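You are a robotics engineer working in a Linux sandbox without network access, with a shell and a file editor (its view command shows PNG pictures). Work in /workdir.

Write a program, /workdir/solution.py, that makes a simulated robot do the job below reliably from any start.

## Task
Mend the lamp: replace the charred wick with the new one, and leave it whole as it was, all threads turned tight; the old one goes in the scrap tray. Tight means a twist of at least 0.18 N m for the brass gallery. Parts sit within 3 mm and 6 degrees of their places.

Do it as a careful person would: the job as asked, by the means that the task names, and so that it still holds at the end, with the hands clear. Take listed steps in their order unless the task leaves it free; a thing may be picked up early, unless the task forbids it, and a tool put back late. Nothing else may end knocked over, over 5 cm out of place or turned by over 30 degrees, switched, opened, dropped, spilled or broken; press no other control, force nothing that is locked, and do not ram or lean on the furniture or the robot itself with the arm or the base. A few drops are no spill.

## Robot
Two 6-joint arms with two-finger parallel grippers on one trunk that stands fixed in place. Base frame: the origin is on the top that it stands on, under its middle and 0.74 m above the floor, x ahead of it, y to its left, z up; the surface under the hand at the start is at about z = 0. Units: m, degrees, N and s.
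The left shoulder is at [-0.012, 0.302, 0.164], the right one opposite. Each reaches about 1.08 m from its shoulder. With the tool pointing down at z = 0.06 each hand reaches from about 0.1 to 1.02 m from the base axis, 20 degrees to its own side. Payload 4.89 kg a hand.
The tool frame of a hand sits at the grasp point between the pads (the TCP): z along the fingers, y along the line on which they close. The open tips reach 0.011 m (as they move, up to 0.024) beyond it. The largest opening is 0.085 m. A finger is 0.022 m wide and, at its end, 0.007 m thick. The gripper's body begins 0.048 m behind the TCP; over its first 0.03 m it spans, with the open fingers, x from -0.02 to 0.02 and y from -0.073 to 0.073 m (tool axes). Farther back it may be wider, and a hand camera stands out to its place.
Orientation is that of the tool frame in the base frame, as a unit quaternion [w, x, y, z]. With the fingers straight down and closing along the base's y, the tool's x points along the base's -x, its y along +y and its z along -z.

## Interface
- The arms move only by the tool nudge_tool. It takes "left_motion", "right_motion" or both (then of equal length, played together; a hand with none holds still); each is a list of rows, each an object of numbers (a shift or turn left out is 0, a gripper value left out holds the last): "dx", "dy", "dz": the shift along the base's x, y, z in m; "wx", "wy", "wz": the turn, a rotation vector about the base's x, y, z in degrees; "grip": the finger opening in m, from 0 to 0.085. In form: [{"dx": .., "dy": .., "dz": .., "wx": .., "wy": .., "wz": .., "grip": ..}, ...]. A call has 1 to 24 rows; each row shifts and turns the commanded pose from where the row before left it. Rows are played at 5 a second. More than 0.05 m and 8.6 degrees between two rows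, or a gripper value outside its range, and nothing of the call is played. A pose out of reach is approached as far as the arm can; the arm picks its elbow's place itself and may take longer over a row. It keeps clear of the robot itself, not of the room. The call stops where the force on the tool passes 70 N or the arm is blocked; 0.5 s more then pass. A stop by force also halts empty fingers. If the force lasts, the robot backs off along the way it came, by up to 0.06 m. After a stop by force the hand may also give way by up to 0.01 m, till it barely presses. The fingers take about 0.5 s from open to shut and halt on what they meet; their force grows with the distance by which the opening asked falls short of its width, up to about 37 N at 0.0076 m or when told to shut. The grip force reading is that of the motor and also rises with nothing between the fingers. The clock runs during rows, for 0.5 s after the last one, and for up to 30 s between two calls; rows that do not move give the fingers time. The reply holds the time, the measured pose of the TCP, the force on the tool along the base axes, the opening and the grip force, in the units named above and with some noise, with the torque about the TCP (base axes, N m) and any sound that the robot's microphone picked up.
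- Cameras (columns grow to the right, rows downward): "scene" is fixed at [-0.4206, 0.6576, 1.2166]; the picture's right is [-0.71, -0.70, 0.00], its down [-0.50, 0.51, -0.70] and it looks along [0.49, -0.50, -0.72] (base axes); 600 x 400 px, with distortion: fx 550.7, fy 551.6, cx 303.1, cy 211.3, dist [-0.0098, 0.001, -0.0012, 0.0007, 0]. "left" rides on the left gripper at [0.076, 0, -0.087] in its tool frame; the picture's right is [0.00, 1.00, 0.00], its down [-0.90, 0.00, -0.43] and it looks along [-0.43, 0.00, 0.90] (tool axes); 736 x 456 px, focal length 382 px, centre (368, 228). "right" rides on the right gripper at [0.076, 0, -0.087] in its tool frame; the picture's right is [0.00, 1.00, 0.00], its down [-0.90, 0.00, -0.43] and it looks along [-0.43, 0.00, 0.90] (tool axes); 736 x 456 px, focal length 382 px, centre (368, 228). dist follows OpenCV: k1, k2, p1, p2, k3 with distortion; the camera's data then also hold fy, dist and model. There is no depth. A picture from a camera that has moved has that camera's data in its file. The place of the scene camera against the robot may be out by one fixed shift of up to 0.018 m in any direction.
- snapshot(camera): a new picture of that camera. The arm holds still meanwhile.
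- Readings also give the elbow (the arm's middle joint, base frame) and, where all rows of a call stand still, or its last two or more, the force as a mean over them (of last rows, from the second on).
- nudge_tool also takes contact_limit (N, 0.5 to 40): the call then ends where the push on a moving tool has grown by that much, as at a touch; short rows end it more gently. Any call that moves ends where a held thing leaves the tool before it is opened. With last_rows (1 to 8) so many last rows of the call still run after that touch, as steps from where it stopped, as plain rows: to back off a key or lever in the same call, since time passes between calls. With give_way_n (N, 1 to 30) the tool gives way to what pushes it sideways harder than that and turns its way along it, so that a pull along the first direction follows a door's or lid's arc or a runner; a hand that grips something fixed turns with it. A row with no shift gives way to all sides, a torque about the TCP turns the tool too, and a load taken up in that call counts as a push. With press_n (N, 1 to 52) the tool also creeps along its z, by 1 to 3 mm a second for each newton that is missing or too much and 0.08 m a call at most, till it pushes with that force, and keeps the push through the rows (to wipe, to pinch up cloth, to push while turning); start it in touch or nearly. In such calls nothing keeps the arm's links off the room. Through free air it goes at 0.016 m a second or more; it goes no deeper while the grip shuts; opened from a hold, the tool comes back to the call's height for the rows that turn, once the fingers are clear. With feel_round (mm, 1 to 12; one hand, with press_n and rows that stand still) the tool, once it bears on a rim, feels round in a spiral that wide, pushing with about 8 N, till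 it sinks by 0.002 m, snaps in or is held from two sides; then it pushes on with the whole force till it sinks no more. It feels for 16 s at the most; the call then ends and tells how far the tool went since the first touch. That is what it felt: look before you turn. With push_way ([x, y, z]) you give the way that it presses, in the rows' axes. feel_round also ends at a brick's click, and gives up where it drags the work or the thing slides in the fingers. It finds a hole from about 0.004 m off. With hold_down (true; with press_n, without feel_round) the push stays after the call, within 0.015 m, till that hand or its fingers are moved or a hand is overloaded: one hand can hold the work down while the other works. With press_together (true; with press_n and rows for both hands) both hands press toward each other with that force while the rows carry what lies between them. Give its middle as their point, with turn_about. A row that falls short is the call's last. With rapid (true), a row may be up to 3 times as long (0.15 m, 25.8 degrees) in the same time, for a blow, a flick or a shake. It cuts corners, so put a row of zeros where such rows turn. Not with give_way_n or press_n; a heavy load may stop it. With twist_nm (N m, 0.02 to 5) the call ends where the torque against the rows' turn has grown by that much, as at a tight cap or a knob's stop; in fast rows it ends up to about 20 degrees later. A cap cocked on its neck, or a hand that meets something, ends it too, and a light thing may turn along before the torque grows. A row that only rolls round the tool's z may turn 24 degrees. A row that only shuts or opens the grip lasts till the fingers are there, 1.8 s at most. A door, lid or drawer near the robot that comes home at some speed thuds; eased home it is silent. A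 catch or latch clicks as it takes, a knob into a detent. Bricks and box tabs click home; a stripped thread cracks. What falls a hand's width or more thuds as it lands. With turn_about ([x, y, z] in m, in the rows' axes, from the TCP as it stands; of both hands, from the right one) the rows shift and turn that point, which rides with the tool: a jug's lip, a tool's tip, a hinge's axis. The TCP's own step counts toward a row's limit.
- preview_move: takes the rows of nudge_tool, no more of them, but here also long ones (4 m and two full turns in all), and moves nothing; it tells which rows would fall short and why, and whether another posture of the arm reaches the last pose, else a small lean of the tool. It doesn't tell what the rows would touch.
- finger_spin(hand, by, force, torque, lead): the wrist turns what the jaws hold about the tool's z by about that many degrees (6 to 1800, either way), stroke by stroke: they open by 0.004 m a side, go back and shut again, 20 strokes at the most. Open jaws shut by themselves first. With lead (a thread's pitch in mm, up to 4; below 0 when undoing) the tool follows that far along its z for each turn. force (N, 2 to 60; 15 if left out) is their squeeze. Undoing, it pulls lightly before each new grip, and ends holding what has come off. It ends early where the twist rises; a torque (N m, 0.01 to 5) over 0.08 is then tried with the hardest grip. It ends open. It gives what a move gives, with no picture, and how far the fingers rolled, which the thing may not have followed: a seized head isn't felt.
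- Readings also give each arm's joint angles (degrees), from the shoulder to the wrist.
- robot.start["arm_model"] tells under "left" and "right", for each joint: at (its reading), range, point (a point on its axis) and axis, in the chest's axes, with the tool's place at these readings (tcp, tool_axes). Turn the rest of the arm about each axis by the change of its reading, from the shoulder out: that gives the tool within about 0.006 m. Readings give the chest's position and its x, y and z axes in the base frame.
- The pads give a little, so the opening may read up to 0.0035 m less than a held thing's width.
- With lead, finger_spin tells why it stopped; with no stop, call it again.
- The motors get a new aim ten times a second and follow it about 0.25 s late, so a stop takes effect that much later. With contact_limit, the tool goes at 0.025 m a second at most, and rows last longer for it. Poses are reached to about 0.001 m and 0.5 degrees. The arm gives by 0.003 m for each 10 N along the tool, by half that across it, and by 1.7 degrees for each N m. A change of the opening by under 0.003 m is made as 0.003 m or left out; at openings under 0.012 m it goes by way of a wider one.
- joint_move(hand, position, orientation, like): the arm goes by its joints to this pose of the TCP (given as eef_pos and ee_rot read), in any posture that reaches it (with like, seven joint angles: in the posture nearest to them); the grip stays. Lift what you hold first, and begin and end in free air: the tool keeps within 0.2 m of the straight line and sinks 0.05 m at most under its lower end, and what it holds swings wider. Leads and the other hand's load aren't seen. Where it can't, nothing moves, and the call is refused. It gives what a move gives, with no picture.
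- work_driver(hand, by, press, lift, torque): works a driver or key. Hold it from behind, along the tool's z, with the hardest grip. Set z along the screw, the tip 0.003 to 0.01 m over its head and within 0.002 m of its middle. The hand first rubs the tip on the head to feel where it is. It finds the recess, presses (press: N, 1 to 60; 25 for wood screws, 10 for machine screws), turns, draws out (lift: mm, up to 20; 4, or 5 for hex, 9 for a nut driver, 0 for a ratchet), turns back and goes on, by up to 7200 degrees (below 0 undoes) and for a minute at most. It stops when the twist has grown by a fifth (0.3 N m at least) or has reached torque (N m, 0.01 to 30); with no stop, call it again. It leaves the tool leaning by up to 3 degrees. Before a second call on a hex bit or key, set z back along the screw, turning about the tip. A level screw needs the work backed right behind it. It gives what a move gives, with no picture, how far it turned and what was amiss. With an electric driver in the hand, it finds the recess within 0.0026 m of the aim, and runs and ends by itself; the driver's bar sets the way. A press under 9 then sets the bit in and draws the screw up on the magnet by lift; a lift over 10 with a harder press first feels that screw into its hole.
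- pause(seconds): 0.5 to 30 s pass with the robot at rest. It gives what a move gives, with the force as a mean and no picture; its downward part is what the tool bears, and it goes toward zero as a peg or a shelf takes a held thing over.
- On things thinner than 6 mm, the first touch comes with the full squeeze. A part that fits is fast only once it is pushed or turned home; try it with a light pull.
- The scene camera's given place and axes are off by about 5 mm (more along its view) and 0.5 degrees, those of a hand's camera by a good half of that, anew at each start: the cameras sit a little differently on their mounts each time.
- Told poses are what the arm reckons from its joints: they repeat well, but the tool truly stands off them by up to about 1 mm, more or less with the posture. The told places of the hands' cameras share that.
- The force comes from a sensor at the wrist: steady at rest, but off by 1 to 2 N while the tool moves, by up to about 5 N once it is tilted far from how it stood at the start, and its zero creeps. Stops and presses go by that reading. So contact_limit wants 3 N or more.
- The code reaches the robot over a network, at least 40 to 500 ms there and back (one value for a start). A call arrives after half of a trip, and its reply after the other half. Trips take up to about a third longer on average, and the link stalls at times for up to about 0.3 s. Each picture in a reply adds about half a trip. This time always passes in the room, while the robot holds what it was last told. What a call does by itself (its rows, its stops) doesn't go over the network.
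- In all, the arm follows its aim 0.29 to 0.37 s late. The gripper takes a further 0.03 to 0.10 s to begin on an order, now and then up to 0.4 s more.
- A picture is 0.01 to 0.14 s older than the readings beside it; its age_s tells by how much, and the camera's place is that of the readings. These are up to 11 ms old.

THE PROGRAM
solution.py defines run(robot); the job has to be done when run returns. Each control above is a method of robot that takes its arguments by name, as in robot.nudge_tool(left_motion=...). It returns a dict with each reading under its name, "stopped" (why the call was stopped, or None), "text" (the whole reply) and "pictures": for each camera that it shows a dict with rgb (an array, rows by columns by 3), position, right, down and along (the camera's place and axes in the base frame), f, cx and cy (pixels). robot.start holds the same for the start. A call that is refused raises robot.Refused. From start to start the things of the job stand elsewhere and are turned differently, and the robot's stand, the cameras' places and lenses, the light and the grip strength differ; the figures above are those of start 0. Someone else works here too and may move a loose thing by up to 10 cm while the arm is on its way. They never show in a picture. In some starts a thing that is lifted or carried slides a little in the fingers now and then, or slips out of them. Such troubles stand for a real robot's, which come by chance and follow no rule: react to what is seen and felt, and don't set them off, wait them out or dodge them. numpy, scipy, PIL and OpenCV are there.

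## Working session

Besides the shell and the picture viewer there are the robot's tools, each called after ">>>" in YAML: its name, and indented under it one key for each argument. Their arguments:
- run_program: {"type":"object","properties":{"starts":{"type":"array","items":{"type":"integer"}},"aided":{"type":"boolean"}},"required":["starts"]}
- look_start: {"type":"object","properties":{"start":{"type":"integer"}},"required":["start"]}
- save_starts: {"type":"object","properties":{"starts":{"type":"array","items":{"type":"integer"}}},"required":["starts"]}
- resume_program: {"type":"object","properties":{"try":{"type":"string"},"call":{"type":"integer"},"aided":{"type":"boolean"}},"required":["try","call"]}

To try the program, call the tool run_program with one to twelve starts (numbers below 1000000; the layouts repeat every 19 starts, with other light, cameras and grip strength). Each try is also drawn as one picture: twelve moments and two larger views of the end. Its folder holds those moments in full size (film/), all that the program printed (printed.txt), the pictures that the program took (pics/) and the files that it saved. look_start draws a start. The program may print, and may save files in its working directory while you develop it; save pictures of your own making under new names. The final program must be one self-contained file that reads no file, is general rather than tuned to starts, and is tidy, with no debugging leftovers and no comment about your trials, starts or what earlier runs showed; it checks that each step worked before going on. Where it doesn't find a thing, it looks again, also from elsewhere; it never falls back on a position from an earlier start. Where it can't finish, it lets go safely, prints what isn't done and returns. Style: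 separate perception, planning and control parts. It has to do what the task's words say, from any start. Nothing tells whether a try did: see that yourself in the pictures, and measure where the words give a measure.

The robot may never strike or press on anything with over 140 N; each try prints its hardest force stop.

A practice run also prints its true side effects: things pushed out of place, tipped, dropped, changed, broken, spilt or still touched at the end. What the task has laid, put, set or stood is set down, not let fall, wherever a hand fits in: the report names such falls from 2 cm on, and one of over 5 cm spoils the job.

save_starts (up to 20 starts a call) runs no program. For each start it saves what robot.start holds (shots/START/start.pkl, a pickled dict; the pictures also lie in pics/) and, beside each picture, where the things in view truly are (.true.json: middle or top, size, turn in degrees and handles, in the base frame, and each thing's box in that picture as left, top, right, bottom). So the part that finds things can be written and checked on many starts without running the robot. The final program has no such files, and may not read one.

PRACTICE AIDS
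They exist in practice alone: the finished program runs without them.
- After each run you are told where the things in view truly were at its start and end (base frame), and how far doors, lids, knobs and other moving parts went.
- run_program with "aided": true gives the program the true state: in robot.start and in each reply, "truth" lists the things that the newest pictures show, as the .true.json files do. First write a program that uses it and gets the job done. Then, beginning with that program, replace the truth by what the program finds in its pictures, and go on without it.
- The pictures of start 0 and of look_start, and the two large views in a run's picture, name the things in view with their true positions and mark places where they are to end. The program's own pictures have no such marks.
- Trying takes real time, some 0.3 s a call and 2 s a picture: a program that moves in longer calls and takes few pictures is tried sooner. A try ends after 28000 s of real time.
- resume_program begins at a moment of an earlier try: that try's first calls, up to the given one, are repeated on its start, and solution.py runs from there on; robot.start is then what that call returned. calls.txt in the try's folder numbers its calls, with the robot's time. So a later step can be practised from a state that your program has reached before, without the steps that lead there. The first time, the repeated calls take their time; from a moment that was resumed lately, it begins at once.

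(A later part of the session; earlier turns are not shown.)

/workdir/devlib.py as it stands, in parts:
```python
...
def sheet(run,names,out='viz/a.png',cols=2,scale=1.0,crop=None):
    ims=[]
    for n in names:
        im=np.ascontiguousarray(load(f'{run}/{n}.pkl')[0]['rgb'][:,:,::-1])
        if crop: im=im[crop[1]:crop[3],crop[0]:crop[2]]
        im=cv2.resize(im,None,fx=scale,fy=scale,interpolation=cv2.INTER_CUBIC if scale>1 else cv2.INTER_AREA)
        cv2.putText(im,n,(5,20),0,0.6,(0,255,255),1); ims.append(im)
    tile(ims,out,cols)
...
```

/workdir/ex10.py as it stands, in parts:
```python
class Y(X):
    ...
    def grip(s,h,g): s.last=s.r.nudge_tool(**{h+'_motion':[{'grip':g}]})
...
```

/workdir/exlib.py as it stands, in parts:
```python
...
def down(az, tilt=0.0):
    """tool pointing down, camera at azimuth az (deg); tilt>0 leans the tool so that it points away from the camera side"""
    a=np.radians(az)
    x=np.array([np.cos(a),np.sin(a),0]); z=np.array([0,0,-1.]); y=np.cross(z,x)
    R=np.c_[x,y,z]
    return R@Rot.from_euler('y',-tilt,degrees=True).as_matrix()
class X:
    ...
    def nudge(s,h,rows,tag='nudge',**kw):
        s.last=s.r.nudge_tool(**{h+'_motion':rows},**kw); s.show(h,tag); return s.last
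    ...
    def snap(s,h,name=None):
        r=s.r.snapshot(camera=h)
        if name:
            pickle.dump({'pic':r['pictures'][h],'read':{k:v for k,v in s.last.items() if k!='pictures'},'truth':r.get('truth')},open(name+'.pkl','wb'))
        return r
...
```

>>> resume_program:
  try: "runs/011_start11"
  call: 42
  aided: true

```text
start 11: the program ran to its end; ended at 78 s after 15 calls; force stops 0; side effects: none; picture: runs/012_start11/film.png
truly, at the start (base frame, m): new wick middle [0.243, 0.173, 0.018], turned 95.0 degrees; glass chimney middle [0.15, 0.0, 0.178], turned -90.0 degrees; green shade middle [0.15, 0.0, 0.159], turned -90.0 degrees; scrap tray top [0.087, -0.211, 0.004], turned -125.0 degrees; leaflet middle [0.457, 0.213, 0.133], turned -102.0 degrees
truly, at the end (base frame, m): new wick middle [0.243, 0.173, 0.018], turned 95.0 degrees; perforated thimble middle [0.15, 0.0, 0.133], turned -90.0 degrees; glass chimney middle [0.15, 0.0, 0.178], turned -90.0 degrees; green shade middle [0.15, 0.0, 0.159], turned -90.0 degrees; brass gallery middle [0.15, 0.0, 0.107], turned -90.0 degrees; scrap tray top [0.087, -0.211, 0.004], turned -125.0 degrees; leaflet middle [0.457, 0.213, 0.133], turned -102.0 degrees; oil lamp font middle [0.15, 0.0, 0.065], turned -90.0 degrees
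 23.4 q7 -30.1 stopped in row 4 (right hand): the held thing left the tool; the commanded pose is now the measured one ['stopped in row 4 (right hand)', 'arm_model']
     [('hade', [0.15, 0.0], -90.0, 0, 0.115)]
nudge t=63.7 [0.1501, 0.0, 0.3441] F [0.0, 0.1, -0.8] T [-0.01, 0.01, -0.03] op 0.0 23.3 q7 -30.1  []
     [('hade', [0.15, 0.0], -90.0, 0, 0.115)]
nudge t=64.7 [0.1501, 0.0001, 0.3537] F [0.0, 0.0, -0.6] T [0.01, -0.01, 0.0] op 0.0 23.4 q7 -30.1  []
     [('hade', [0.15, 0.0], -90.0, 0, 0.115)]
nudge t=65.7 [0.1499, -0.0003, 0.3645] F [0.0, 0.2, -0.4] T [-0.02, -0.01, -0.01] op 0.0 22.8 q7 -30.1  []
     [('hade', [0.15, 0.0], -90.0, 0, 0.115)]
nudge t=66.6 [0.15, -0.0002, 0.3738] F [0.1, 0.0, -0.6] T [0.01, 0.01, -0.01] op 0.0 23.3 q7 -30.1  []
     [('hade', [0.15, 0.0], -90.0, 0, 0.115)]
nudge t=67.6 [0.15, -0.0004, 0.3843] F [0.2, -0.1, -0.6] T [0.0, 0.03, 0.01] op 0.0 22.7 q7 -30.1  []
     [('hade', [0.15, 0.0], -90.0, 0, 0.115)]
nudge t=68.6 [0.15, -0.0003, 0.3937] F [0.0, 0.1, -0.8] T [-0.01, -0.02, 0.0] op 0.0 22.8 q7 -30.1  []
     [('hade', [0.15, 0.0], -90.0, 0, 0.115)]
nudge t=69.5 [0.1499, -0.0002, 0.404] F [0.2, 0.3, -0.8] T [-0.02, 0.03, -0.03] op 0.0 23.3 q7 -30.1  []
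     [('hade', [0.15, 0.0], -90.0, 0, 0.115)]
nudge t=70.5 [0.1498, -0.0004, 0.4144] F [-0.1, 0.0, -0.8] T [0.0, -0.02, 0.0] op 0.0 23.1 q7 -30.1  []
     [('hade', [0.15, 0.0], -90.0, 0, 0.115)]
nudge t=71.5 [0.1501, -0.0001, 0.4241] F [0.1, -0.1, -0.2] T [0.01, -0.01, -0.02] op 0.0 23.7 q7 -30.1  []
     [('hade', [0.15, 0.0], -90.0, 0, 0.115)]
nudge t=72.5 [0.1498, 0.0, 0.4344] F [0.2, -0.4, -0.4] T [0.06, 0.03, -0.02] op 0.0 23.3 q7 -30.0  []
     [('hade', [0.15, 0.0], -90.0, 0, 0.115)]
nudge t=73.5 [0.1498, -0.0002, 0.4437] F [0.0, 0.1, -0.6] T [0.01, 0.0, 0.0] op 0.0 24.0 q7 -30.0  []
     [('hade', [0.15, 0.0], -90.0, 0, 0.115)]
nudge t=74.4 [0.1498, -0.0004, 0.4537] F [-0.2, -0.1, -0.9] T [0.01, -0.03, -0.01] op 0.0 23.0 q7 -30.0  []
     [('hade', [0.15, 0.0], -90.0, 0, 0.115)]
nudge t=75.4 [0.1498, -0.0003, 0.4643] F [0.3, 0.0, -0.9] T [0.01, 0.04, 0.0] op 0.0 23.1 q7 -30.0  []
     [('hade', [0.15, 0.0], -90.0, 0, 0.115)]
nudge t=76.4 [0.1499, -0.0, 0.4742] F [-0.3, -0.1, -0.6] T [0.03, -0.03, -0.02] op 0.0 23.0 q7 -30.0  []
     [('hade', [0.15, 0.0], -90.0, 0, 0.115)]
nudge t=78.0 [0.1499, -0.0, 0.4741] F [-0.3, -0.1, -0.6] T [0.01, -0.04, -0.01] op 0.0 22.7 q7 -30.0  ['left_mean force', 'right_mean force']
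     [('hade', [0.15, 0.0], -90.0, 0, 0.115)]
```

>>> resume_program:
  try: "runs/011_start11"
  call: 41
  aided: true

```text
start 11: the program ran to its end; ended at 65 s after 4 calls; force stops 0; side effects: oil chimney is still touched; picture: runs/013_start11/film.png
truly, at the start (base frame, m): new wick middle [0.243, 0.173, 0.018], turned 95.0 degrees; glass chimney middle [0.15, 0.0, 0.178], turned -90.0 degrees; green shade middle [0.15, 0.0, 0.159], turned -90.0 degrees; scrap tray top [0.087, -0.211, 0.004], turned -125.0 degrees; leaflet middle [0.457, 0.213, 0.133], turned -102.0 degrees
truly, at the end (base frame, m): new wick middle [0.243, 0.173, 0.018], turned 95.0 degrees; perforated thimble middle [0.15, 0.0, 0.133], turned -90.0 degrees; glass chimney middle [0.151, 0.0, 0.178], turned -90.0 degrees; green shade middle [0.149, 0.001, 0.159], turned -90.0 degrees; brass gallery middle [0.15, 0.0, 0.107], turned -90.0 degrees; scrap tray top [0.087, -0.211, 0.004], turned -125.0 degrees; oil lamp font middle [0.15, 0.0, 0.065], turned -90.0 degrees; scrap tray middle [0.087, -0.211, 0.013], turned -125.0 degrees; leaflet middle [0.457, 0.213, 0.133], turned -102.0 degrees
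 t=61.5 [0.1504, 0.0, 0.2219] F [0.5, -0.9, -3.3] T [0.12, 0.06, -0.02] op 0.0552 45.1 q7 -30.1  ['arm_model']
     [('hade', [0.15, 0.0], -90.0, 0, 0.128)]
nudge t=62.4 [0.1502, 0.0, 0.2328] F [-0.3, 0.0, -0.9] T [0.01, -0.06, -0.02] op 0.048 3.9 q7 -30.1  []
     [('hade', [0.149, 0.001], -90.0, 0, 0.115)]
nudge t=63.0 [0.1502, 0.0001, 0.2324] F [-0.3, -0.3, -0.4] T [0.01, -0.04, -0.02] op 0.038 44.6 q7 -30.1 stopped in row 1 (right hand): the held thing left the tool; the commanded pose is now the measured one ['stopped in row 1 (right hand)']
     [('hade', [0.149, 0.001], -90.0, 0, 0.115)]
   >> stopped in row 1 (right hand): the held thing left the tool; the commanded pose is now the measured one
nudge t=64.8 [0.1504, 0.0003, 0.2323] F [-0.1, -0.1, -0.7] T [0.02, -0.02, -0.03] op 0.038 44.5 q7 -30.1  ['left_mean force', 'right_mean force']
     [('hade', [0.149, 0.001], -90.0, 0, 0.115)]
```

```bash
cd /workdir; cat runs/013_start11/printed.txt | cut -c1-140 | paste - - | head -16; sed -n 38,46p runs/013_start11/calls.txt
```

```text
 t=61.5 [0.1504, 0.0, 0.2219] F [0.5, -0.9, -3.3] T [0.12, 0.06, -0.02] op 0.0552 45.1 q7 -30.1  ['arm_model']	     [('hade', [0.15, 0.0], -90.0, 0, 0.128)]
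nudge t=62.4 [0.1502, 0.0, 0.2328] F [-0.3, 0.0, -0.9] T [0.01, -0.06, -0.02] op 0.048 3.9 q7 -30.1  []	     [('hade', [0.149, 0.001], -90.0, 0, 0.115)]
nudge t=63.0 [0.1502, 0.0001, 0.2324] F [-0.3, -0.3, -0.4] T [0.01, -0.04, -0.02] op 0.038 44.6 q7 -30.1 stopped in row 1 (right hand): the 	     [('hade', [0.149, 0.001], -90.0, 0, 0.115)]
   >> stopped in row 1 (right hand): the held thing left the tool; the commanded pose is now the measured one	nudge t=64.8 [0.1504, 0.0003, 0.2323] F [-0.1, -0.1, -0.7] T [0.02, -0.02, -0.03] op 0.038 44.5 q7 -30.1  ['left_mean force', 'right_mean fo
     [('hade', [0.149, 0.001], -90.0, 0, 0.115)]	
38 57.6 s nudge_tool
39 59.5 s nudge_tool
40 60.5 s nudge_tool
41 61.5 s nudge_tool
42 62.4 s nudge_tool
43 63.0 s nudge_tool
44 63.1 s snapshot
45 64.8 s nudge_tool
```

```bash
cd /workdir; sed -n '/^class Y/,/^def font/p' ex10.py >> exlib.py; cat > ex12.py <<'EOF'
def T(r,n): return [t for t in r['truth'] if t['name']==n]
def run(robot):
    x=Y(robot); h='right'; L=np.array(T(robot.start,'green shade')[0]['centre'])*[1,1,0]
    tray=np.array([t for t in T(robot.start,'scrap tray') if 'top' in t][0]['top'])*[1,1,0]
    def go(p,az=None,**kw):
        R=None
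        if az is not None:
            p0,R0=x.cmd[h]; a0=x.az; n=int(abs(az-a0)//150)+1
            for k in range(1,n): x.go(h,p0+(np.array(p)-p0)*k/n,down(a0+(az-a0)*k/n))
            R=down(az); x.az=az
        r=x.go(h,np.array(p,float),R,**kw)
        if r['stopped'] and 'contact_limit' not in kw: print('STOP',p,r['stopped']); raise SystemExit
    x.az=-180
    x.go('left',[0.42,0.52,0.5],down(180))
    def views(name,c,zs,azs=(-30,-150,-270)):
        for z in zs:
            for az in azs:
                go(c+[0,0,z],az); x.snap(h,'%s_%d_%d'%(name,z*1000,-az))
            azs=azs[::-1]
    def park(name,P,z,zup,w):
        go(L+[0,0,zup],step=0.015); x.snap(h,'held_'+name)
        go(P+[0,0,zup],-90); go(P+[0,0,z+0.008]); go(P+[0,0,z-0.004],contact_limit=3,step=0.002)
        x.grip(h,min(0.085,w+0.02)); go(P+[0,0,z+0.06],step=0.02); x.grip(h,0.085)
        views('park'+name,P,[z+0.06],(-90,-250)); go(P+[0,0,max(zup,z+0.06)],-90); go(L+[0,0,max(zup,z+0.06)])
    go([0.36,-0.2,0.45],-90); x.snap(h,'survey1'); x.snap('scene','survey0')
    go([0.2,0.1,0.42],-90); x.snap(h,'survey2')
    go(L+[0,0,0.36]); views('whole',L,[0.36,0.28])
    go(L+[0,0,0.28],-90); go(L+[0,0,0.208],step=0.02); x.grip(h,0.046)
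    park('shade',np.array([0.5,-0.44,0]),0.093,0.36,0.055)
    views('chim',L,[0.29],(-90,-250)); go(L+[0,0,0.29],-90); go(L+[0,0,0.225],step=0.02); x.grip(h,0.029)
    park('chimney',np.array([0.52,-0.27,0]),0.115,0.29,0.038)
    views('thim',L,[0.24,0.18]); go(L+[0,0,0.18],-90,grip=0.04); go(L+[0,0,0.1595],step=0.01); x.grip(h,0)
    park('thimble',np.array([0.52,-0.10,0]),0.0415,0.21,0.018)
    views('gal',L,[0.18],(-30,-150,-270))
    go(L+[0,0,0.18],-280,grip=0.07); go(L+[0,0,0.122],step=0.02)
    for k in range(4):
        x.grip(h,0.044)
        x.nudge(h,[{'dz':-0.0015}]+[{'wz':19}]*15+[{'dz':0.0015}])
        if k<3: x.grip(h,0.066); x.nudge(h,[{'wz':-19}]*15+[{'dz':0.0016}])
    x.az=5; x.cmd[h]=(x.cmd[h][0]+[0,0,0.0048],down(5))
    park('gallery',np.array([0.33,-0.45,0]),0.037,0.2,0.054)
    views('old',L,[0.18],(-90,-250)); go(L+[0,0,0.18],-90,grip=0.045); go(L+[0,0,0.13],step=0.01); x.grip(h,0.014)
    go(L+[0,0,0.19],step=0.01); x.snap(h,'held_old'); go(L+[0,0,0.25]); go(tray+[0,0,0.25]); x.snap(h,'tray_held'); go(tray+[0,0,0.075]); go(tray+[0,0,0.044],contact_limit=3,step=0.003); x.grip(h,0.045)
    go(tray+[0,0,0.25],grip=0.085); x.snap(h,'tray_done'); go(L+[0,0,0.25])
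    views('bare',L,[0.24,0.18])
    W=np.array(T(x.last,'new wick')[0]['centre'])*[1,1,0]
    go(L+[0,0,0.25],-90); go(W+[0,0,0.25]); views('new',W,[0.18],(-90,-250)); go(W+[0,0,0.18],-30);go(W+[0,0,0.10]); x.snap(h,'new_100_30')
    go(W+[0,0,0.07],grip=0.045); go(W+[0,0,0.045],step=0.01); x.grip(h,0.015); go(W+[0,0,0.2],step=0.02); go(L+[0,0,0.2],-90); go(L+[0,0,0.182]); x.snap(h,'held_new')
    go(L+[0,0,0.3]); go([0.42,-0.3,0.35],-90); x.snap(h,'parked_all'); x.snap('scene','parked_scene')
EOF
cat exlib.py ex12.py > solution.py
```

```text
(no output)
```

>>> run_program:
  starts: [1,16,20,35]
  aided: true

```text
start 1: the program ran to its end; ended at 322 s after 186 calls; force stops 0; side effects: oil wick is still touched; picture: runs/014_start1/film.png
truly, at the start (base frame, m): new wick middle [0.269, 0.144, 0.018], turned 140.0 degrees; glass chimney middle [0.15, 0.0, 0.178], turned -90.0 degrees; green shade middle [0.15, 0.0, 0.159], turned -90.0 degrees; scrap tray top [0.264, -0.187, 0.004], turned -120.0 degrees; leaflet middle [0.444, 0.34, 0.133], turned -96.0 degrees
truly, at the end (base frame, m): new wick middle [0.418, -0.301, 0.322], turned 79.0 degrees; perforated thimble middle [0.519, -0.099, 0.015], turned -90.0 degrees; glass chimney middle [0.518, -0.27, 0.068], turned -90.0 degrees; green shade middle [0.499, -0.439, 0.044], turned -90.0 degrees; brass gallery middle [0.329, -0.45, 0.021], turned -132.0 degrees; charred wick middle [0.264, -0.188, 0.022], turned -84.0 degrees; scrap tray top [0.264, -0.187, 0.004], turned -120.0 degrees; scrap tray middle [0.264, -0.187, 0.013], turned -120.0 degrees
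nudge t=178.6 [0.1492, 0.0005, 0.1219] F [-4.2, 3.2, 2.9] T [-0.1, -0.08, -0.02] op 0.0536 26.3 q7 -125.2  []
nudge t=184.0 [0.1504, -0.0002, 0.1226] F [0.8, 0.3, -0.3] T [-0.05, 0.1, -0.01] op 0.066 0.1 q7 159.3  []
nudge t=189.2 [0.149, -0.0001, 0.1242] F [-4.4, -1.6, 6.0] T [-0.08, 0.01, -0.05] op 0.0536 27.5 q7 -125.2  []
nudge t=194.5 [0.1493, -0.0001, 0.1242] F [-0.4, -0.1, 0.4] T [0.03, -0.05, 0.01] op 0.066 0.0 q7 159.5  []
nudge t=200.1 [0.1494, -0.0, 0.1262] F [-0.1, -0.7, 6.0] T [-0.1, 0.05, -0.04] op 0.0536 26.9 q7 -125.3  []
nudge t=205.5 [0.1495, -0.0, 0.1257] F [-0.4, 0.3, 0.0] T [-0.05, -0.04, -0.01] op 0.066 0.1 q7 160.0  []
nudge t=210.7 [0.1496, 0.0, 0.1271] F [-0.8, -2.0, 5.1] T [-0.06, 0.0, -0.03] op 0.0541 27.5 q7 -125.2  []

start 16: the program ran to its end; ended at 365 s after 186 calls; force stops 0; side effects: oil wick is still touched; picture: runs/014_start16/film.png
truly, at the start (base frame, m): new wick middle [0.303, -0.018, 0.018], turned -85.0 degrees; glass chimney middle [0.15, 0.05, 0.178], turned -90.0 degrees; green shade middle [0.15, 0.05, 0.159], turned -90.0 degrees; scrap tray top [0.201, -0.174, 0.004], turned -107.0 degrees; leaflet middle [0.357, 0.436, 0.133], turned -91.0 degrees
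truly, at the end (base frame, m): new wick middle [0.419, -0.301, 0.323], turned -144.0 degrees; perforated thimble middle [0.52, -0.1, 0.015], turned -90.0 degrees; glass chimney middle [0.52, -0.27, 0.068], turned -90.0 degrees; green shade middle [0.499, -0.439, 0.044], turned -90.0 degrees; brass gallery middle [0.33, -0.451, 0.021], turned -126.0 degrees; charred wick middle [0.2, -0.174, 0.022], turned -90.0 degrees; scrap tray top [0.201, -0.174, 0.004], turned -107.0 degrees; scrap tray middle [0.201, -0.174, 0.013], turned -107.0 degrees; leaflet middle [0.357, 0.436, 0.133], turned -91.0 degrees
nudge t=201.4 [0.1488, 0.05, 0.1232] F [-1.8, 0.2, 5.1] T [0.0, 0.07, -0.04] op 0.054 32.0 q7 -121.9  []
nudge t=207.2 [0.1496, 0.0493, 0.1228] F [0.4, -0.5, -0.2] T [0.09, 0.07, 0.0] op 0.066 0.1 q7 162.8  []
nudge t=212.9 [0.149, 0.0497, 0.1247] F [-0.6, -1.8, 4.4] T [0.04, 0.01, -0.05] op 0.054 32.7 q7 -121.9  []
nudge t=218.8 [0.149, 0.0497, 0.1244] F [0.2, -0.3, -0.6] T [0.04, 0.02, 0.01] op 0.0664 0.0 q7 163.0  []
nudge t=224.5 [0.149, 0.0496, 0.1261] F [-0.1, -2.7, 4.9] T [-0.08, 0.08, -0.02] op 0.054 32.4 q7 -121.9  []
nudge t=230.4 [0.149, 0.049, 0.1259] F [0.5, 0.1, -0.5] T [0.0, 0.05, 0.01] op 0.0664 0.0 q7 162.9  []
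nudge t=236.2 [0.1488, 0.0497, 0.1273] F [-0.5, -1.7, 2.0] T [0.06, 0.04, -0.01] op 0.054 32.3 q7 -122.0  []

start 20: the program ran to its end; ended at 349 s after 186 calls; force stops 0; side effects: oil wick is still touched; picture: runs/014_start20/film.png
truly, at the start (base frame, m): new wick middle [0.269, 0.144, 0.018], turned 140.0 degrees; glass chimney middle [0.15, 0.0, 0.178], turned -90.0 degrees; green shade middle [0.15, 0.0, 0.159], turned -90.0 degrees; brass gallery middle [0.15, 0.0, 0.107], turned -90.0 degrees; scrap tray top [0.264, -0.187, 0.004], turned -120.0 degrees; leaflet middle [0.444, 0.34, 0.133], turned -96.0 degrees
truly, at the end (base frame, m): new wick middle [0.419, -0.3, 0.323], turned 80.0 degrees; perforated thimble middle [0.52, -0.099, 0.015], turned -90.0 degrees; glass chimney middle [0.519, -0.27, 0.068], turned -90.0 degrees; green shade middle [0.498, -0.439, 0.044], turned -90.0 degrees; brass gallery middle [0.328, -0.449, 0.021], turned -139.0 degrees; charred wick middle [0.263, -0.188, 0.022], turned -74.0 degrees; scrap tray top [0.264, -0.187, 0.004], turned -120.0 degrees; scrap tray middle [0.264, -0.187, 0.013], turned -120.0 degrees
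nudge t=193.8 [0.1495, -0.0003, 0.1206] F [0.2, 0.1, 0.3] T [0.0, 0.02, -0.03] op 0.0538 20.7 q7 -125.2  []
nudge t=199.1 [0.1496, -0.0004, 0.122] F [0.3, -0.2, -0.5] T [0.03, 0.05, -0.01] op 0.0659 0.0 q7 159.8  []
nudge t=204.6 [0.1493, -0.0004, 0.1242] F [-0.3, -0.6, 2.8] T [-0.05, 0.05, -0.04] op 0.0528 19.8 q7 -125.0  []
nudge t=210.0 [0.1492, 0.0002, 0.1236] F [0.3, 0.1, -0.1] T [-0.01, 0.03, 0.01] op 0.0666 0.1 q7 159.9  []
nudge t=215.5 [0.1498, -0.0005, 0.126] F [3.0, -2.3, 5.3] T [0.0, 0.05, -0.04] op 0.0538 19.7 q7 -125.0  []
nudge t=221.2 [0.1492, -0.0001, 0.1262] F [0.1, 0.2, 0.0] T [-0.02, 0.02, -0.01] op 0.0659 0.0 q7 159.8  []
nudge t=226.7 [0.1496, -0.0001, 0.1275] F [2.8, -1.9, 5.4] T [-0.03, 0.1, -0.03] op 0.0538 21.2 q7 -125.2  []

start 35: the program ran to its end; ended at 348 s after 186 calls; force stops 0; side effects: oil wick is still touched; picture: runs/014_start35/film.png
truly, at the start (base frame, m): new wick middle [0.303, -0.018, 0.018], turned -85.0 degrees; glass chimney middle [0.15, 0.05, 0.178], turned -90.0 degrees; green shade middle [0.15, 0.05, 0.159], turned -90.0 degrees; brass gallery middle [0.15, 0.05, 0.107], turned -90.0 degrees; scrap tray top [0.201, -0.174, 0.004], turned -107.0 degrees; leaflet middle [0.357, 0.436, 0.133], turned -91.0 degrees
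truly, at the end (base frame, m): new wick middle [0.419, -0.301, 0.322], turned -135.0 degrees; perforated thimble middle [0.52, -0.1, 0.015], turned -90.0 degrees; glass chimney middle [0.52, -0.27, 0.068], turned -90.0 degrees; green shade middle [0.499, -0.44, 0.044], turned -90.0 degrees; brass gallery middle [0.33, -0.449, 0.021], turned -141.0 degrees; charred wick middle [0.2, -0.174, 0.022], turned -64.0 degrees; scrap tray top [0.201, -0.174, 0.004], turned -107.0 degrees; scrap tray middle [0.201, -0.174, 0.013], turned -107.0 degrees; leaflet middle [0.357, 0.436, 0.133], turned -91.0 degrees
nudge t=193.0 [0.149, 0.0499, 0.1204] F [0.3, 0.6, -0.5] T [0.05, -0.02, -0.01] op 0.0538 19.3 q7 -122.0  []
nudge t=199.1 [0.149, 0.0501, 0.1227] F [0.2, -0.2, 0.0] T [0.01, 0.03, 0.0] op 0.0659 0.1 q7 162.9  []
nudge t=204.6 [0.1491, 0.05, 0.1242] F [-1.3, -0.8, 5.1] T [-0.04, 0.01, -0.05] op 0.0531 19.1 q7 -121.7  []
nudge t=210.5 [0.149, 0.0499, 0.1243] F [0.2, -0.1, -0.4] T [0.0, 0.04, 0.0] op 0.0659 0.1 q7 162.8  []
nudge t=216.0 [0.1489, 0.0499, 0.1257] F [-0.9, -1.8, 4.9] T [0.02, 0.02, -0.05] op 0.0538 19.9 q7 -121.8  []
nudge t=221.7 [0.1489, 0.0499, 0.1252] F [-0.1, -0.1, 0.0] T [0.01, 0.0, -0.01] op 0.0659 0.0 q7 163.3  []
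nudge t=227.4 [0.1492, 0.0502, 0.1274] F [-0.7, -2.3, 4.5] T [0.05, 0.02, -0.05] op 0.0538 19.4 q7 -121.8  []
```

```bash
cd /workdir; ls; cat devlib.py; cat exlib.py; cat ex12.py; ls runs/014_start1 | head -100
```

```text
devlib.py
ex1.py
ex10.py
ex11.py
ex12.py
ex2.py
ex3.py
ex4.py
ex5.py
ex6.py
ex7.py
ex8.py
ex9.py
exlib.py
pics
runs
shots
solution.py
start0
viz
import numpy as np, cv2, json, pickle
def proj(cam,P):
    P=np.atleast_2d(P)-np.array(cam['position'])
    x=P@np.array(cam['right']); y=P@np.array(cam['down']); z=P@np.array(cam['along'])
    x=x/z;y=y/z
    if 'dist' in cam:
        k1,k2,p1,p2,k3=cam['dist']; r2=x*x+y*y; s=1+k1*r2+k2*r2*r2+k3*r2**3
        x,y=x*s+2*p1*x*y+p2*(r2+2*x*x), y*s+p1*(r2+2*y*y)+2*p2*x*y
    return np.c_[cam['cx']+cam['f']*x, cam['cy']+cam.get('fy',cam['f'])*y]
def start(i): return pickle.load(open(f'/workdir/shots/{i}/start.pkl','rb'))
def truth(i): return json.load(open(f'/workdir/shots/{i}/pics/000_scene.true.json'))['things']
def load(p):
    d=pickle.load(open(p,'rb')); return d['pic'],d
def side_rect(cam,c,rr=0.09,z0=-0.01,z1=0.26,s=4000):
    d=np.array(c[:2])-cam['position'][:2]; d/=np.linalg.norm(d); u=np.array([d[1],-d[0],0])
    U,Z=np.meshgrid(np.arange(-rr,rr,1/s),np.arange(z1,z0,-1/s))
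    P=np.array([c[0],c[1],0])+U[...,None]*u+Z[...,None]*np.array([0,0,1])
    px=proj(cam,P.reshape(-1,3)).reshape(*U.shape,2).astype(np.float32)
    im=cv2.remap(np.ascontiguousarray(cam['rgb'][:,:,::-1]),px[...,0]-.5,px[...,1]-.5,cv2.INTER_CUBIC)
    im=(255*(im/255.)**0.7).astype(np.uint8)
    ov=im.copy()
    for z in np.arange(np.ceil(z0*100),z1*100):
        y=int((z1-z/100)*s); cv2.line(ov,(0,y),(im.shape[1],y),(0,255,255),1); cv2.putText(im,str(int(z*10)),(0,y),0,0.45,(0,255,255)); cv2.putText(ov,str(int(z*10)),(0,y),0,0.45,(0,255,255))
    for r in np.arange(-np.floor(rr*100),rr*100):
        x=int((r/100+rr)*s); cv2.line(ov,(x,0),(x,im.shape[0]),(0,255,255),1); cv2.putText(im,str(int(r*10)),(x,12),0,0.4,(0,255,255)); cv2.putText(ov,str(int(r*10)),(x,12),0,0.4,(0,255,255))
    return cv2.addWeighted(im,0.8,ov,0.2,0)
def circ(c,r,z,n=90):
    a=np.linspace(0,2*np.pi,n,endpoint=False); return np.c_[c[0]+r*np.cos(a),c[1]+r*np.sin(a),np.full(n,z)]
def overlay(cam,c,circles,zoom=4,half=None,gamma=0.75):
    im=cv2.resize(np.ascontiguousarray(cam['rgb'][:,:,::-1]),None,fx=zoom,fy=zoom,interpolation=cv2.INTER_CUBIC)
    im=(255*(im/255.)**gamma).astype(np.uint8)
    allp=[]
    cols=[(0,0,255),(0,255,255),(255,0,255),(255,255,0),(0,255,0),(255,128,0)]
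    for i,(r,z) in enumerate(circles):
        p=proj(cam,circ(c,r,z,48))*zoom; allp.append(p)
        for q in p: cv2.circle(im,(int(q[0]),int(q[1])),1,cols[i%6],-1)
    p=np.vstack(allp); m=(p.max(0)+p.min(0))/2; h=half*zoom if half else (p.max(0)-p.min(0)).max()/2+40
    h=int(h); im=cv2.copyMakeBorder(im,h,h,h,h,0)
    return im[int(m[1]):int(m[1])+2*h,int(m[0]):int(m[0])+2*h]
def sheet(run,names,out='viz/a.png',cols=2,scale=1.0,crop=None):
    ims=[]
    for n in names:
        im=np.ascontiguousarray(load(f'{run}/{n}.pkl')[0]['rgb'][:,:,::-1])
        if crop: im=im[crop[1]:crop[3],crop[0]:crop[2]]
        im=cv2.resize(im,None,fx=scale,fy=scale,interpolation=cv2.INTER_CUBIC if scale>1 else cv2.INTER_AREA)
        cv2.putText(im,n,(5,20),0,0.6,(0,255,255),1); ims.append(im)
    tile(ims,out,cols)
def tile(ims,out='viz/a.png',cols=2):
    H=max(i.shape[0] for i in ims); W=max(i.shape[1] for i in ims)
    ims=[cv2.copyMakeBorder(i,0,H-i.shape[0],0,W-i.shape[1],0) for i in ims]
    while len(ims)%cols: ims.append(ims[0]*0)
    cv2.imwrite(out,np.vstack([np.hstack(ims[i:i+cols]) for i in range(0,len(ims),cols)]))
def top_rect(cam,z=0,x0=-0.25,x1=0.8,y0=-0.85,y1=0.85,s=300):
    Y,X=np.meshgrid(np.arange(y1,y0,-1/s),np.arange(x1,x0,-1/s))
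    P=np.stack([X,Y,X*0+z],-1)
    px=proj(cam,P.reshape(-1,3)).reshape(*X.shape,2).astype(np.float32)
    im=cv2.remap(np.ascontiguousarray(cam['rgb'][:,:,::-1]),px[...,0]-.5,px[...,1]-.5,cv2.INTER_LINEAR)
    ov=im.copy()
    for x in np.arange(np.ceil(x0*10),x1*10):
        r=int((x1-x/10)*s); cv2.line(ov,(0,r),(im.shape[1],r),(0,255,255),1); cv2.putText(ov,'%d'%x,(0,r),0,0.4,(0,255,255)); cv2.putText(im,'%d'%x,(0,r),0,0.4,(0,255,255))
    for y in np.arange(np.ceil(y0*10),y1*10):
        c=int((y1-y/10)*s); cv2.line(ov,(c,0),(c,im.shape[0]),(0,255,255),1); cv2.putText(ov,'%d'%y,(c,10),0,0.4,(0,255,255)); cv2.putText(im,'%d'%y,(c,10),0,0.4,(0,255,255))
    return cv2.addWeighted(im,0.75,ov,0.25,0)
import numpy as np, time, pickle
from scipy.spatial.transform import Rotation as Rot

def Rq(q): return Rot.from_quat([q[1],q[2],q[3],q[0]]).as_matrix()
def down(az, tilt=0.0):
    """tool pointing down, camera at azimuth az (deg); tilt>0 leans the tool so that it points away from the camera side"""
    a=np.radians(az)
    x=np.array([np.cos(a),np.sin(a),0]); z=np.array([0,0,-1.]); y=np.cross(z,x)
    R=np.c_[x,y,z]
    return R@Rot.from_euler('y',-tilt,degrees=True).as_matrix()
class X:
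    def __init__(s,robot):
        s.r=robot; s.last=robot.start; s.n=0
        s.cmd={h:(np.array(s.last[h+'_eef_pos']),Rq(s.last[h+'_ee_rot'])) for h in('left','right')}
    def pose(s,h): return np.array(s.last[h+'_eef_pos']),Rq(s.last[h+'_ee_rot'])
    def show(s,h,tag=''):
        l=s.last
        print(tag,'t=%.1f'%l['time_s'],h,l[h+'_eef_pos'],'F',l[h+'_contact_force'],'T',l[h+'_ft_torque'],'open',l[h+'_opening'],'gf',l[h+'_grip_force'],'q',l[h+'_joint angles'],'stop',l['stopped'],'pics',list(l.get('pictures',{})))
    def rows(s,h,p,R,grip=None,step=0.04,astep=8.0):
        p0,R0=s.pose(h)
        if R is None: R=R0
        d=np.array(p)-p0; w=np.degrees(Rot.from_matrix(R@R0.T).as_rotvec())
        n=int(max(1,np.ceil(np.linalg.norm(d)/step),np.ceil(np.linalg.norm(w)/astep)))
        row=dict(zip(('dx','dy','dz','wx','wy','wz'),map(float,np.r_[d,w]/n)))
        if grip is not None: row['grip']=grip
        return [dict(row) for _ in range(n)]
    def go(s,h,p,R=None,grip=None,step=0.04,tag='go',**kw):
        rows=s.rows(h,p,R,grip,step)
        for i in range(0,len(rows),24):
            s.last=s.r.nudge_tool(**{h+'_motion':rows[i:i+24]},**kw)
            if s.last['stopped']: break
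        s.show(h,tag); print('     err mm',np.round((s.pose(h)[0]-p)*1000,1))
        return s.last
    def nudge(s,h,rows,tag='nudge',**kw):
        s.last=s.r.nudge_tool(**{h+'_motion':rows},**kw); s.show(h,tag); return s.last
    def grip(s,h,g): return s.nudge(h,[{'grip':g}],tag='grip')
    def snap(s,h,name=None):
        r=s.r.snapshot(camera=h)
        if name:
            pickle.dump({'pic':r['pictures'][h],'read':{k:v for k,v in s.last.items() if k!='pictures'},'truth':r.get('truth')},open(name+'.pkl','wb'))
        return r
    def truth(s,r=None):
        r=r or s.last
        for t in r.get('truth',[]) or []: print('   TRUTH',t)
def tshort(r):
    for t in r.get('truth',[]) or []:
        if t['name'] not in('leaflet','scrap tray'): print('   T',t['name'],t.get('centre'),'yaw',t['yaw'],'tilt',t.get('tilt'),t.get('foot_top_z'), {k:v for k,v in t.items() if k not in('name','centre','yaw','tilt','foot_top_z','size','box')} or '')
def _show(s,h,tag=''):
    l=s.last
    print(tag,'t=%.1f'%l['time_s'],l[h+'_eef_pos'],'F',l[h+'_contact_force'],'T',l[h+'_ft_torque'],'op',l[h+'_opening'],l[h+'_grip_force'],'q7',l[h+'_joint angles'][6],l['stopped'] or '', [k for k in l if k not in STD])
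STD=['stopped', 'text', 'time_s', 'left_eef_pos', 'left_ee_rot', 'left_contact_force', 'left_ft_torque', 'left_opening', 'left_grip_force', 'left_joint angles', 'left_elbow', 'right_eef_pos', 'right_ee_rot', 'right_contact_force', 'right_ft_torque', 'right_opening', 'right_grip_force', 'right_joint angles', 'right_elbow', "right joints allow a turn about the tool's z of","left joints allow a turn about the tool's z of", 'chest position', 'chest axes', 'head pan, tilt', 'truth', 'pictures']
X.show=_show
def _go(s,h,p,R=None,grip=None,step=0.04,tag='go',**kw):
    rows=s.rows(h,p,R,grip,step)
    for i in range(0,len(rows),24):
        s.last=s.r.nudge_tool(**{h+'_motion':rows[i:i+24]},**kw)
        if s.last['stopped']: break
    s.show(h,tag)
    return s.last
X.go=_go
def extra(r):
    for ln in r['text'].split('\n'):
        if ln.split(':')[0] not in STD: print('   >>',ln)
class Y(X):
    def rows(s,h,p,R,grip=None,step=0.04,astep=8.0):
        p0,R0=s.cmd[h]
        if R is None: R=R0
        d=np.array(p)-p0; w=np.degrees(Rot.from_matrix(R@R0.T).as_rotvec())
        n=int(max(1,np.ceil(np.linalg.norm(d)/step),np.ceil(np.linalg.norm(w)/astep)))
        row=dict(zip(('dx','dy','dz','wx','wy','wz'),map(float,np.r_[d,w]/n)))
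        if grip is not None: row['grip']=grip
        s.cmd[h]=(np.array(p,float),R)
        return [dict(row) for _ in range(n)]
    def go(s,h,p,R=None,grip=None,step=0.04,tag=None,**kw):
        rows=s.rows(h,p,R,grip,step)
        for i in range(0,len(rows),24):
            s.last=s.r.nudge_tool(**{h+'_motion':rows[i:i+24]},**kw)
            if s.last['stopped']:
                s.cmd[h]=(np.r_[p[:2],s.pose(h)[0][2]],s.cmd[h][1]); break
        return s.last
    def grip(s,h,g): s.last=s.r.nudge_tool(**{h+'_motion':[{'grip':g}]})
def font(r): return [t['centre'][:2] for t in r['truth'] if t['name']=='oil lamp font']
def T(r,n): return [t for t in r['truth'] if t['name']==n]
def run(robot):
    x=Y(robot); h='right'; L=np.array(T(robot.start,'green shade')[0]['centre'])*[1,1,0]
    tray=np.array([t for t in T(robot.start,'scrap tray') if 'top' in t][0]['top'])*[1,1,0]
    def go(p,az=None,**kw):
        R=None
        if az is not None:
            p0,R0=x.cmd[h]; a0=x.az; n=int(abs(az-a0)//150)+1
            for k in range(1,n): x.go(h,p0+(np.array(p)-p0)*k/n,down(a0+(az-a0)*k/n))
            R=down(az); x.az=az
        r=x.go(h,np.array(p,float),R,**kw)
        if r['stopped'] and 'contact_limit' not in kw: print('STOP',p,r['stopped']); raise SystemExit
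    x.az=-180
    x.go('left',[0.42,0.52,0.5],down(180))
    def views(name,c,zs,azs=(-30,-150,-270)):
        for z in zs:
            for az in azs:
                go(c+[0,0,z],az); x.snap(h,'%s_%d_%d'%(name,z*1000,-az))
            azs=azs[::-1]
    def park(name,P,z,zup,w):
        go(L+[0,0,zup],step=0.015); x.snap(h,'held_'+name)
        go(P+[0,0,zup],-90); go(P+[0,0,z+0.008]); go(P+[0,0,z-0.004],contact_limit=3,step=0.002)
        x.grip(h,min(0.085,w+0.02)); go(P+[0,0,z+0.06],step=0.02); x.grip(h,0.085)
        views('park'+name,P,[z+0.06],(-90,-250)); go(P+[0,0,max(zup,z+0.06)],-90); go(L+[0,0,max(zup,z+0.06)])
    go([0.36,-0.2,0.45],-90); x.snap(h,'survey1'); x.snap('scene','survey0')
    go([0.2,0.1,0.42],-90); x.snap(h,'survey2')
    go(L+[0,0,0.36]); views('whole',L,[0.36,0.28])
    go(L+[0,0,0.28],-90); go(L+[0,0,0.208],step=0.02); x.grip(h,0.046)
    park('shade',np.array([0.5,-0.44,0]),0.093,0.36,0.055)
    views('chim',L,[0.29],(-90,-250)); go(L+[0,0,0.29],-90); go(L+[0,0,0.225],step=0.02); x.grip(h,0.029)
    park('chimney',np.array([0.52,-0.27,0]),0.115,0.29,0.038)
    views('thim',L,[0.24,0.18]); go(L+[0,0,0.18],-90,grip=0.04); go(L+[0,0,0.1595],step=0.01); x.grip(h,0)
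    park('thimble',np.array([0.52,-0.10,0]),0.0415,0.21,0.018)
    views('gal',L,[0.18],(-30,-150,-270))
    go(L+[0,0,0.18],-280,grip=0.07); go(L+[0,0,0.122],step=0.02)
    for k in range(4):
        x.grip(h,0.044)
        x.nudge(h,[{'dz':-0.0015}]+[{'wz':19}]*15+[{'dz':0.0015}])
        if k<3: x.grip(h,0.066); x.nudge(h,[{'wz':-19}]*15+[{'dz':0.0016}])
    x.az=5; x.cmd[h]=(x.cmd[h][0]+[0,0,0.0048],down(5))
    park('gallery',np.array([0.33,-0.45,0]),0.037,0.2,0.054)
    views('old',L,[0.18],(-90,-250)); go(L+[0,0,0.18],-90,grip=0.045); go(L+[0,0,0.13],step=0.01); x.grip(h,0.014)
    go(L+[0,0,0.19],step=0.01); x.snap(h,'held_old'); go(L+[0,0,0.25]); go(tray+[0,0,0.25]); x.snap(h,'tray_held'); go(tray+[0,0,0.075]); go(tray+[0,0,0.044],contact_limit=3,step=0.003); x.grip(h,0.045)
    go(tray+[0,0,0.25],grip=0.085); x.snap(h,'tray_done'); go(L+[0,0,0.25])
    views('bare',L,[0.24,0.18])
    W=np.array(T(x.last,'new wick')[0]['centre'])*[1,1,0]
    go(L+[0,0,0.25],-90); go(W+[0,0,0.25]); views('new',W,[0.18],(-90,-250)); go(W+[0,0,0.18],-30);go(W+[0,0,0.10]); x.snap(h,'new_100_30')
    go(W+[0,0,0.07],grip=0.045); go(W+[0,0,0.045],step=0.01); x.grip(h,0.015); go(W+[0,0,0.2],step=0.02); go(L+[0,0,0.2],-90); go(L+[0,0,0.182]); x.snap(h,'held_new')
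    go(L+[0,0,0.3]); go([0.42,-0.3,0.35],-90); x.snap(h,'parked_all'); x.snap('scene','parked_scene')
bare_180_150.pkl
bare_180_270.pkl
bare_180_30.pkl
bare_240_150.pkl
bare_240_270.pkl
bare_240_30.pkl
calls.txt
chim_290_250.pkl
chim_290_90.pkl
film
film.png
gal_180_150.pkl
gal_180_270.pkl
gal_180_30.pkl
held_chimney.pkl
held_gallery.pkl
held_new.pkl
held_old.pkl
held_shade.pkl
held_thimble.pkl
new_100_30.pkl
new_180_250.pkl
new_180_90.pkl
old_180_250.pkl
old_180_90.pkl
parkchimney_175_250.pkl
parkchimney_175_90.pkl
parked_all.pkl
parked_scene.pkl
parkgallery_97_250.pkl
parkgallery_97_90.pkl
parkshade_153_250.pkl
parkshade_153_90.pkl
parkthimble_101_250.pkl
parkthimble_101_90.pkl
pics
printed.txt
solution.py
survey0.pkl
survey1.pkl
survey2.pkl
thim_180_150.pkl
thim_180_270.pkl
thim_180_30.pkl
thim_240_150.pkl
thim_240_270.pkl
thim_240_30.pkl
tray_done.pkl
tray_held.pkl
whole_280_150.pkl
whole_280_270.pkl
whole_280_30.pkl
whole_360_150.pkl
whole_360_270.pkl
whole_360_30.pkl
```

```bash
cd /workdir; python -c "
from devlib import *
sheet('runs/014_start1',['survey1','survey2','whole_360_30','whole_280_150','chim_290_90','thim_240_30'],'viz/a.png',2)
sheet('runs/014_start1',['thim_180_150','gal_180_30','old_180_90','bare_240_30','bare_180_150','new_180_90'],'viz/b.png',2)
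sheet('runs/014_start1',['held_shade','held_chimney','held_thimble','held_gallery','held_old','held_new'],'viz/c.png',2)
sheet('runs/014_start1',['parkshade_153_90','parkchimney_175_90','parkthimble_101_90','parkgallery_97_90','parked_all','tray_done'],'viz/d.png',2)
"
```

```text
(no output)
```

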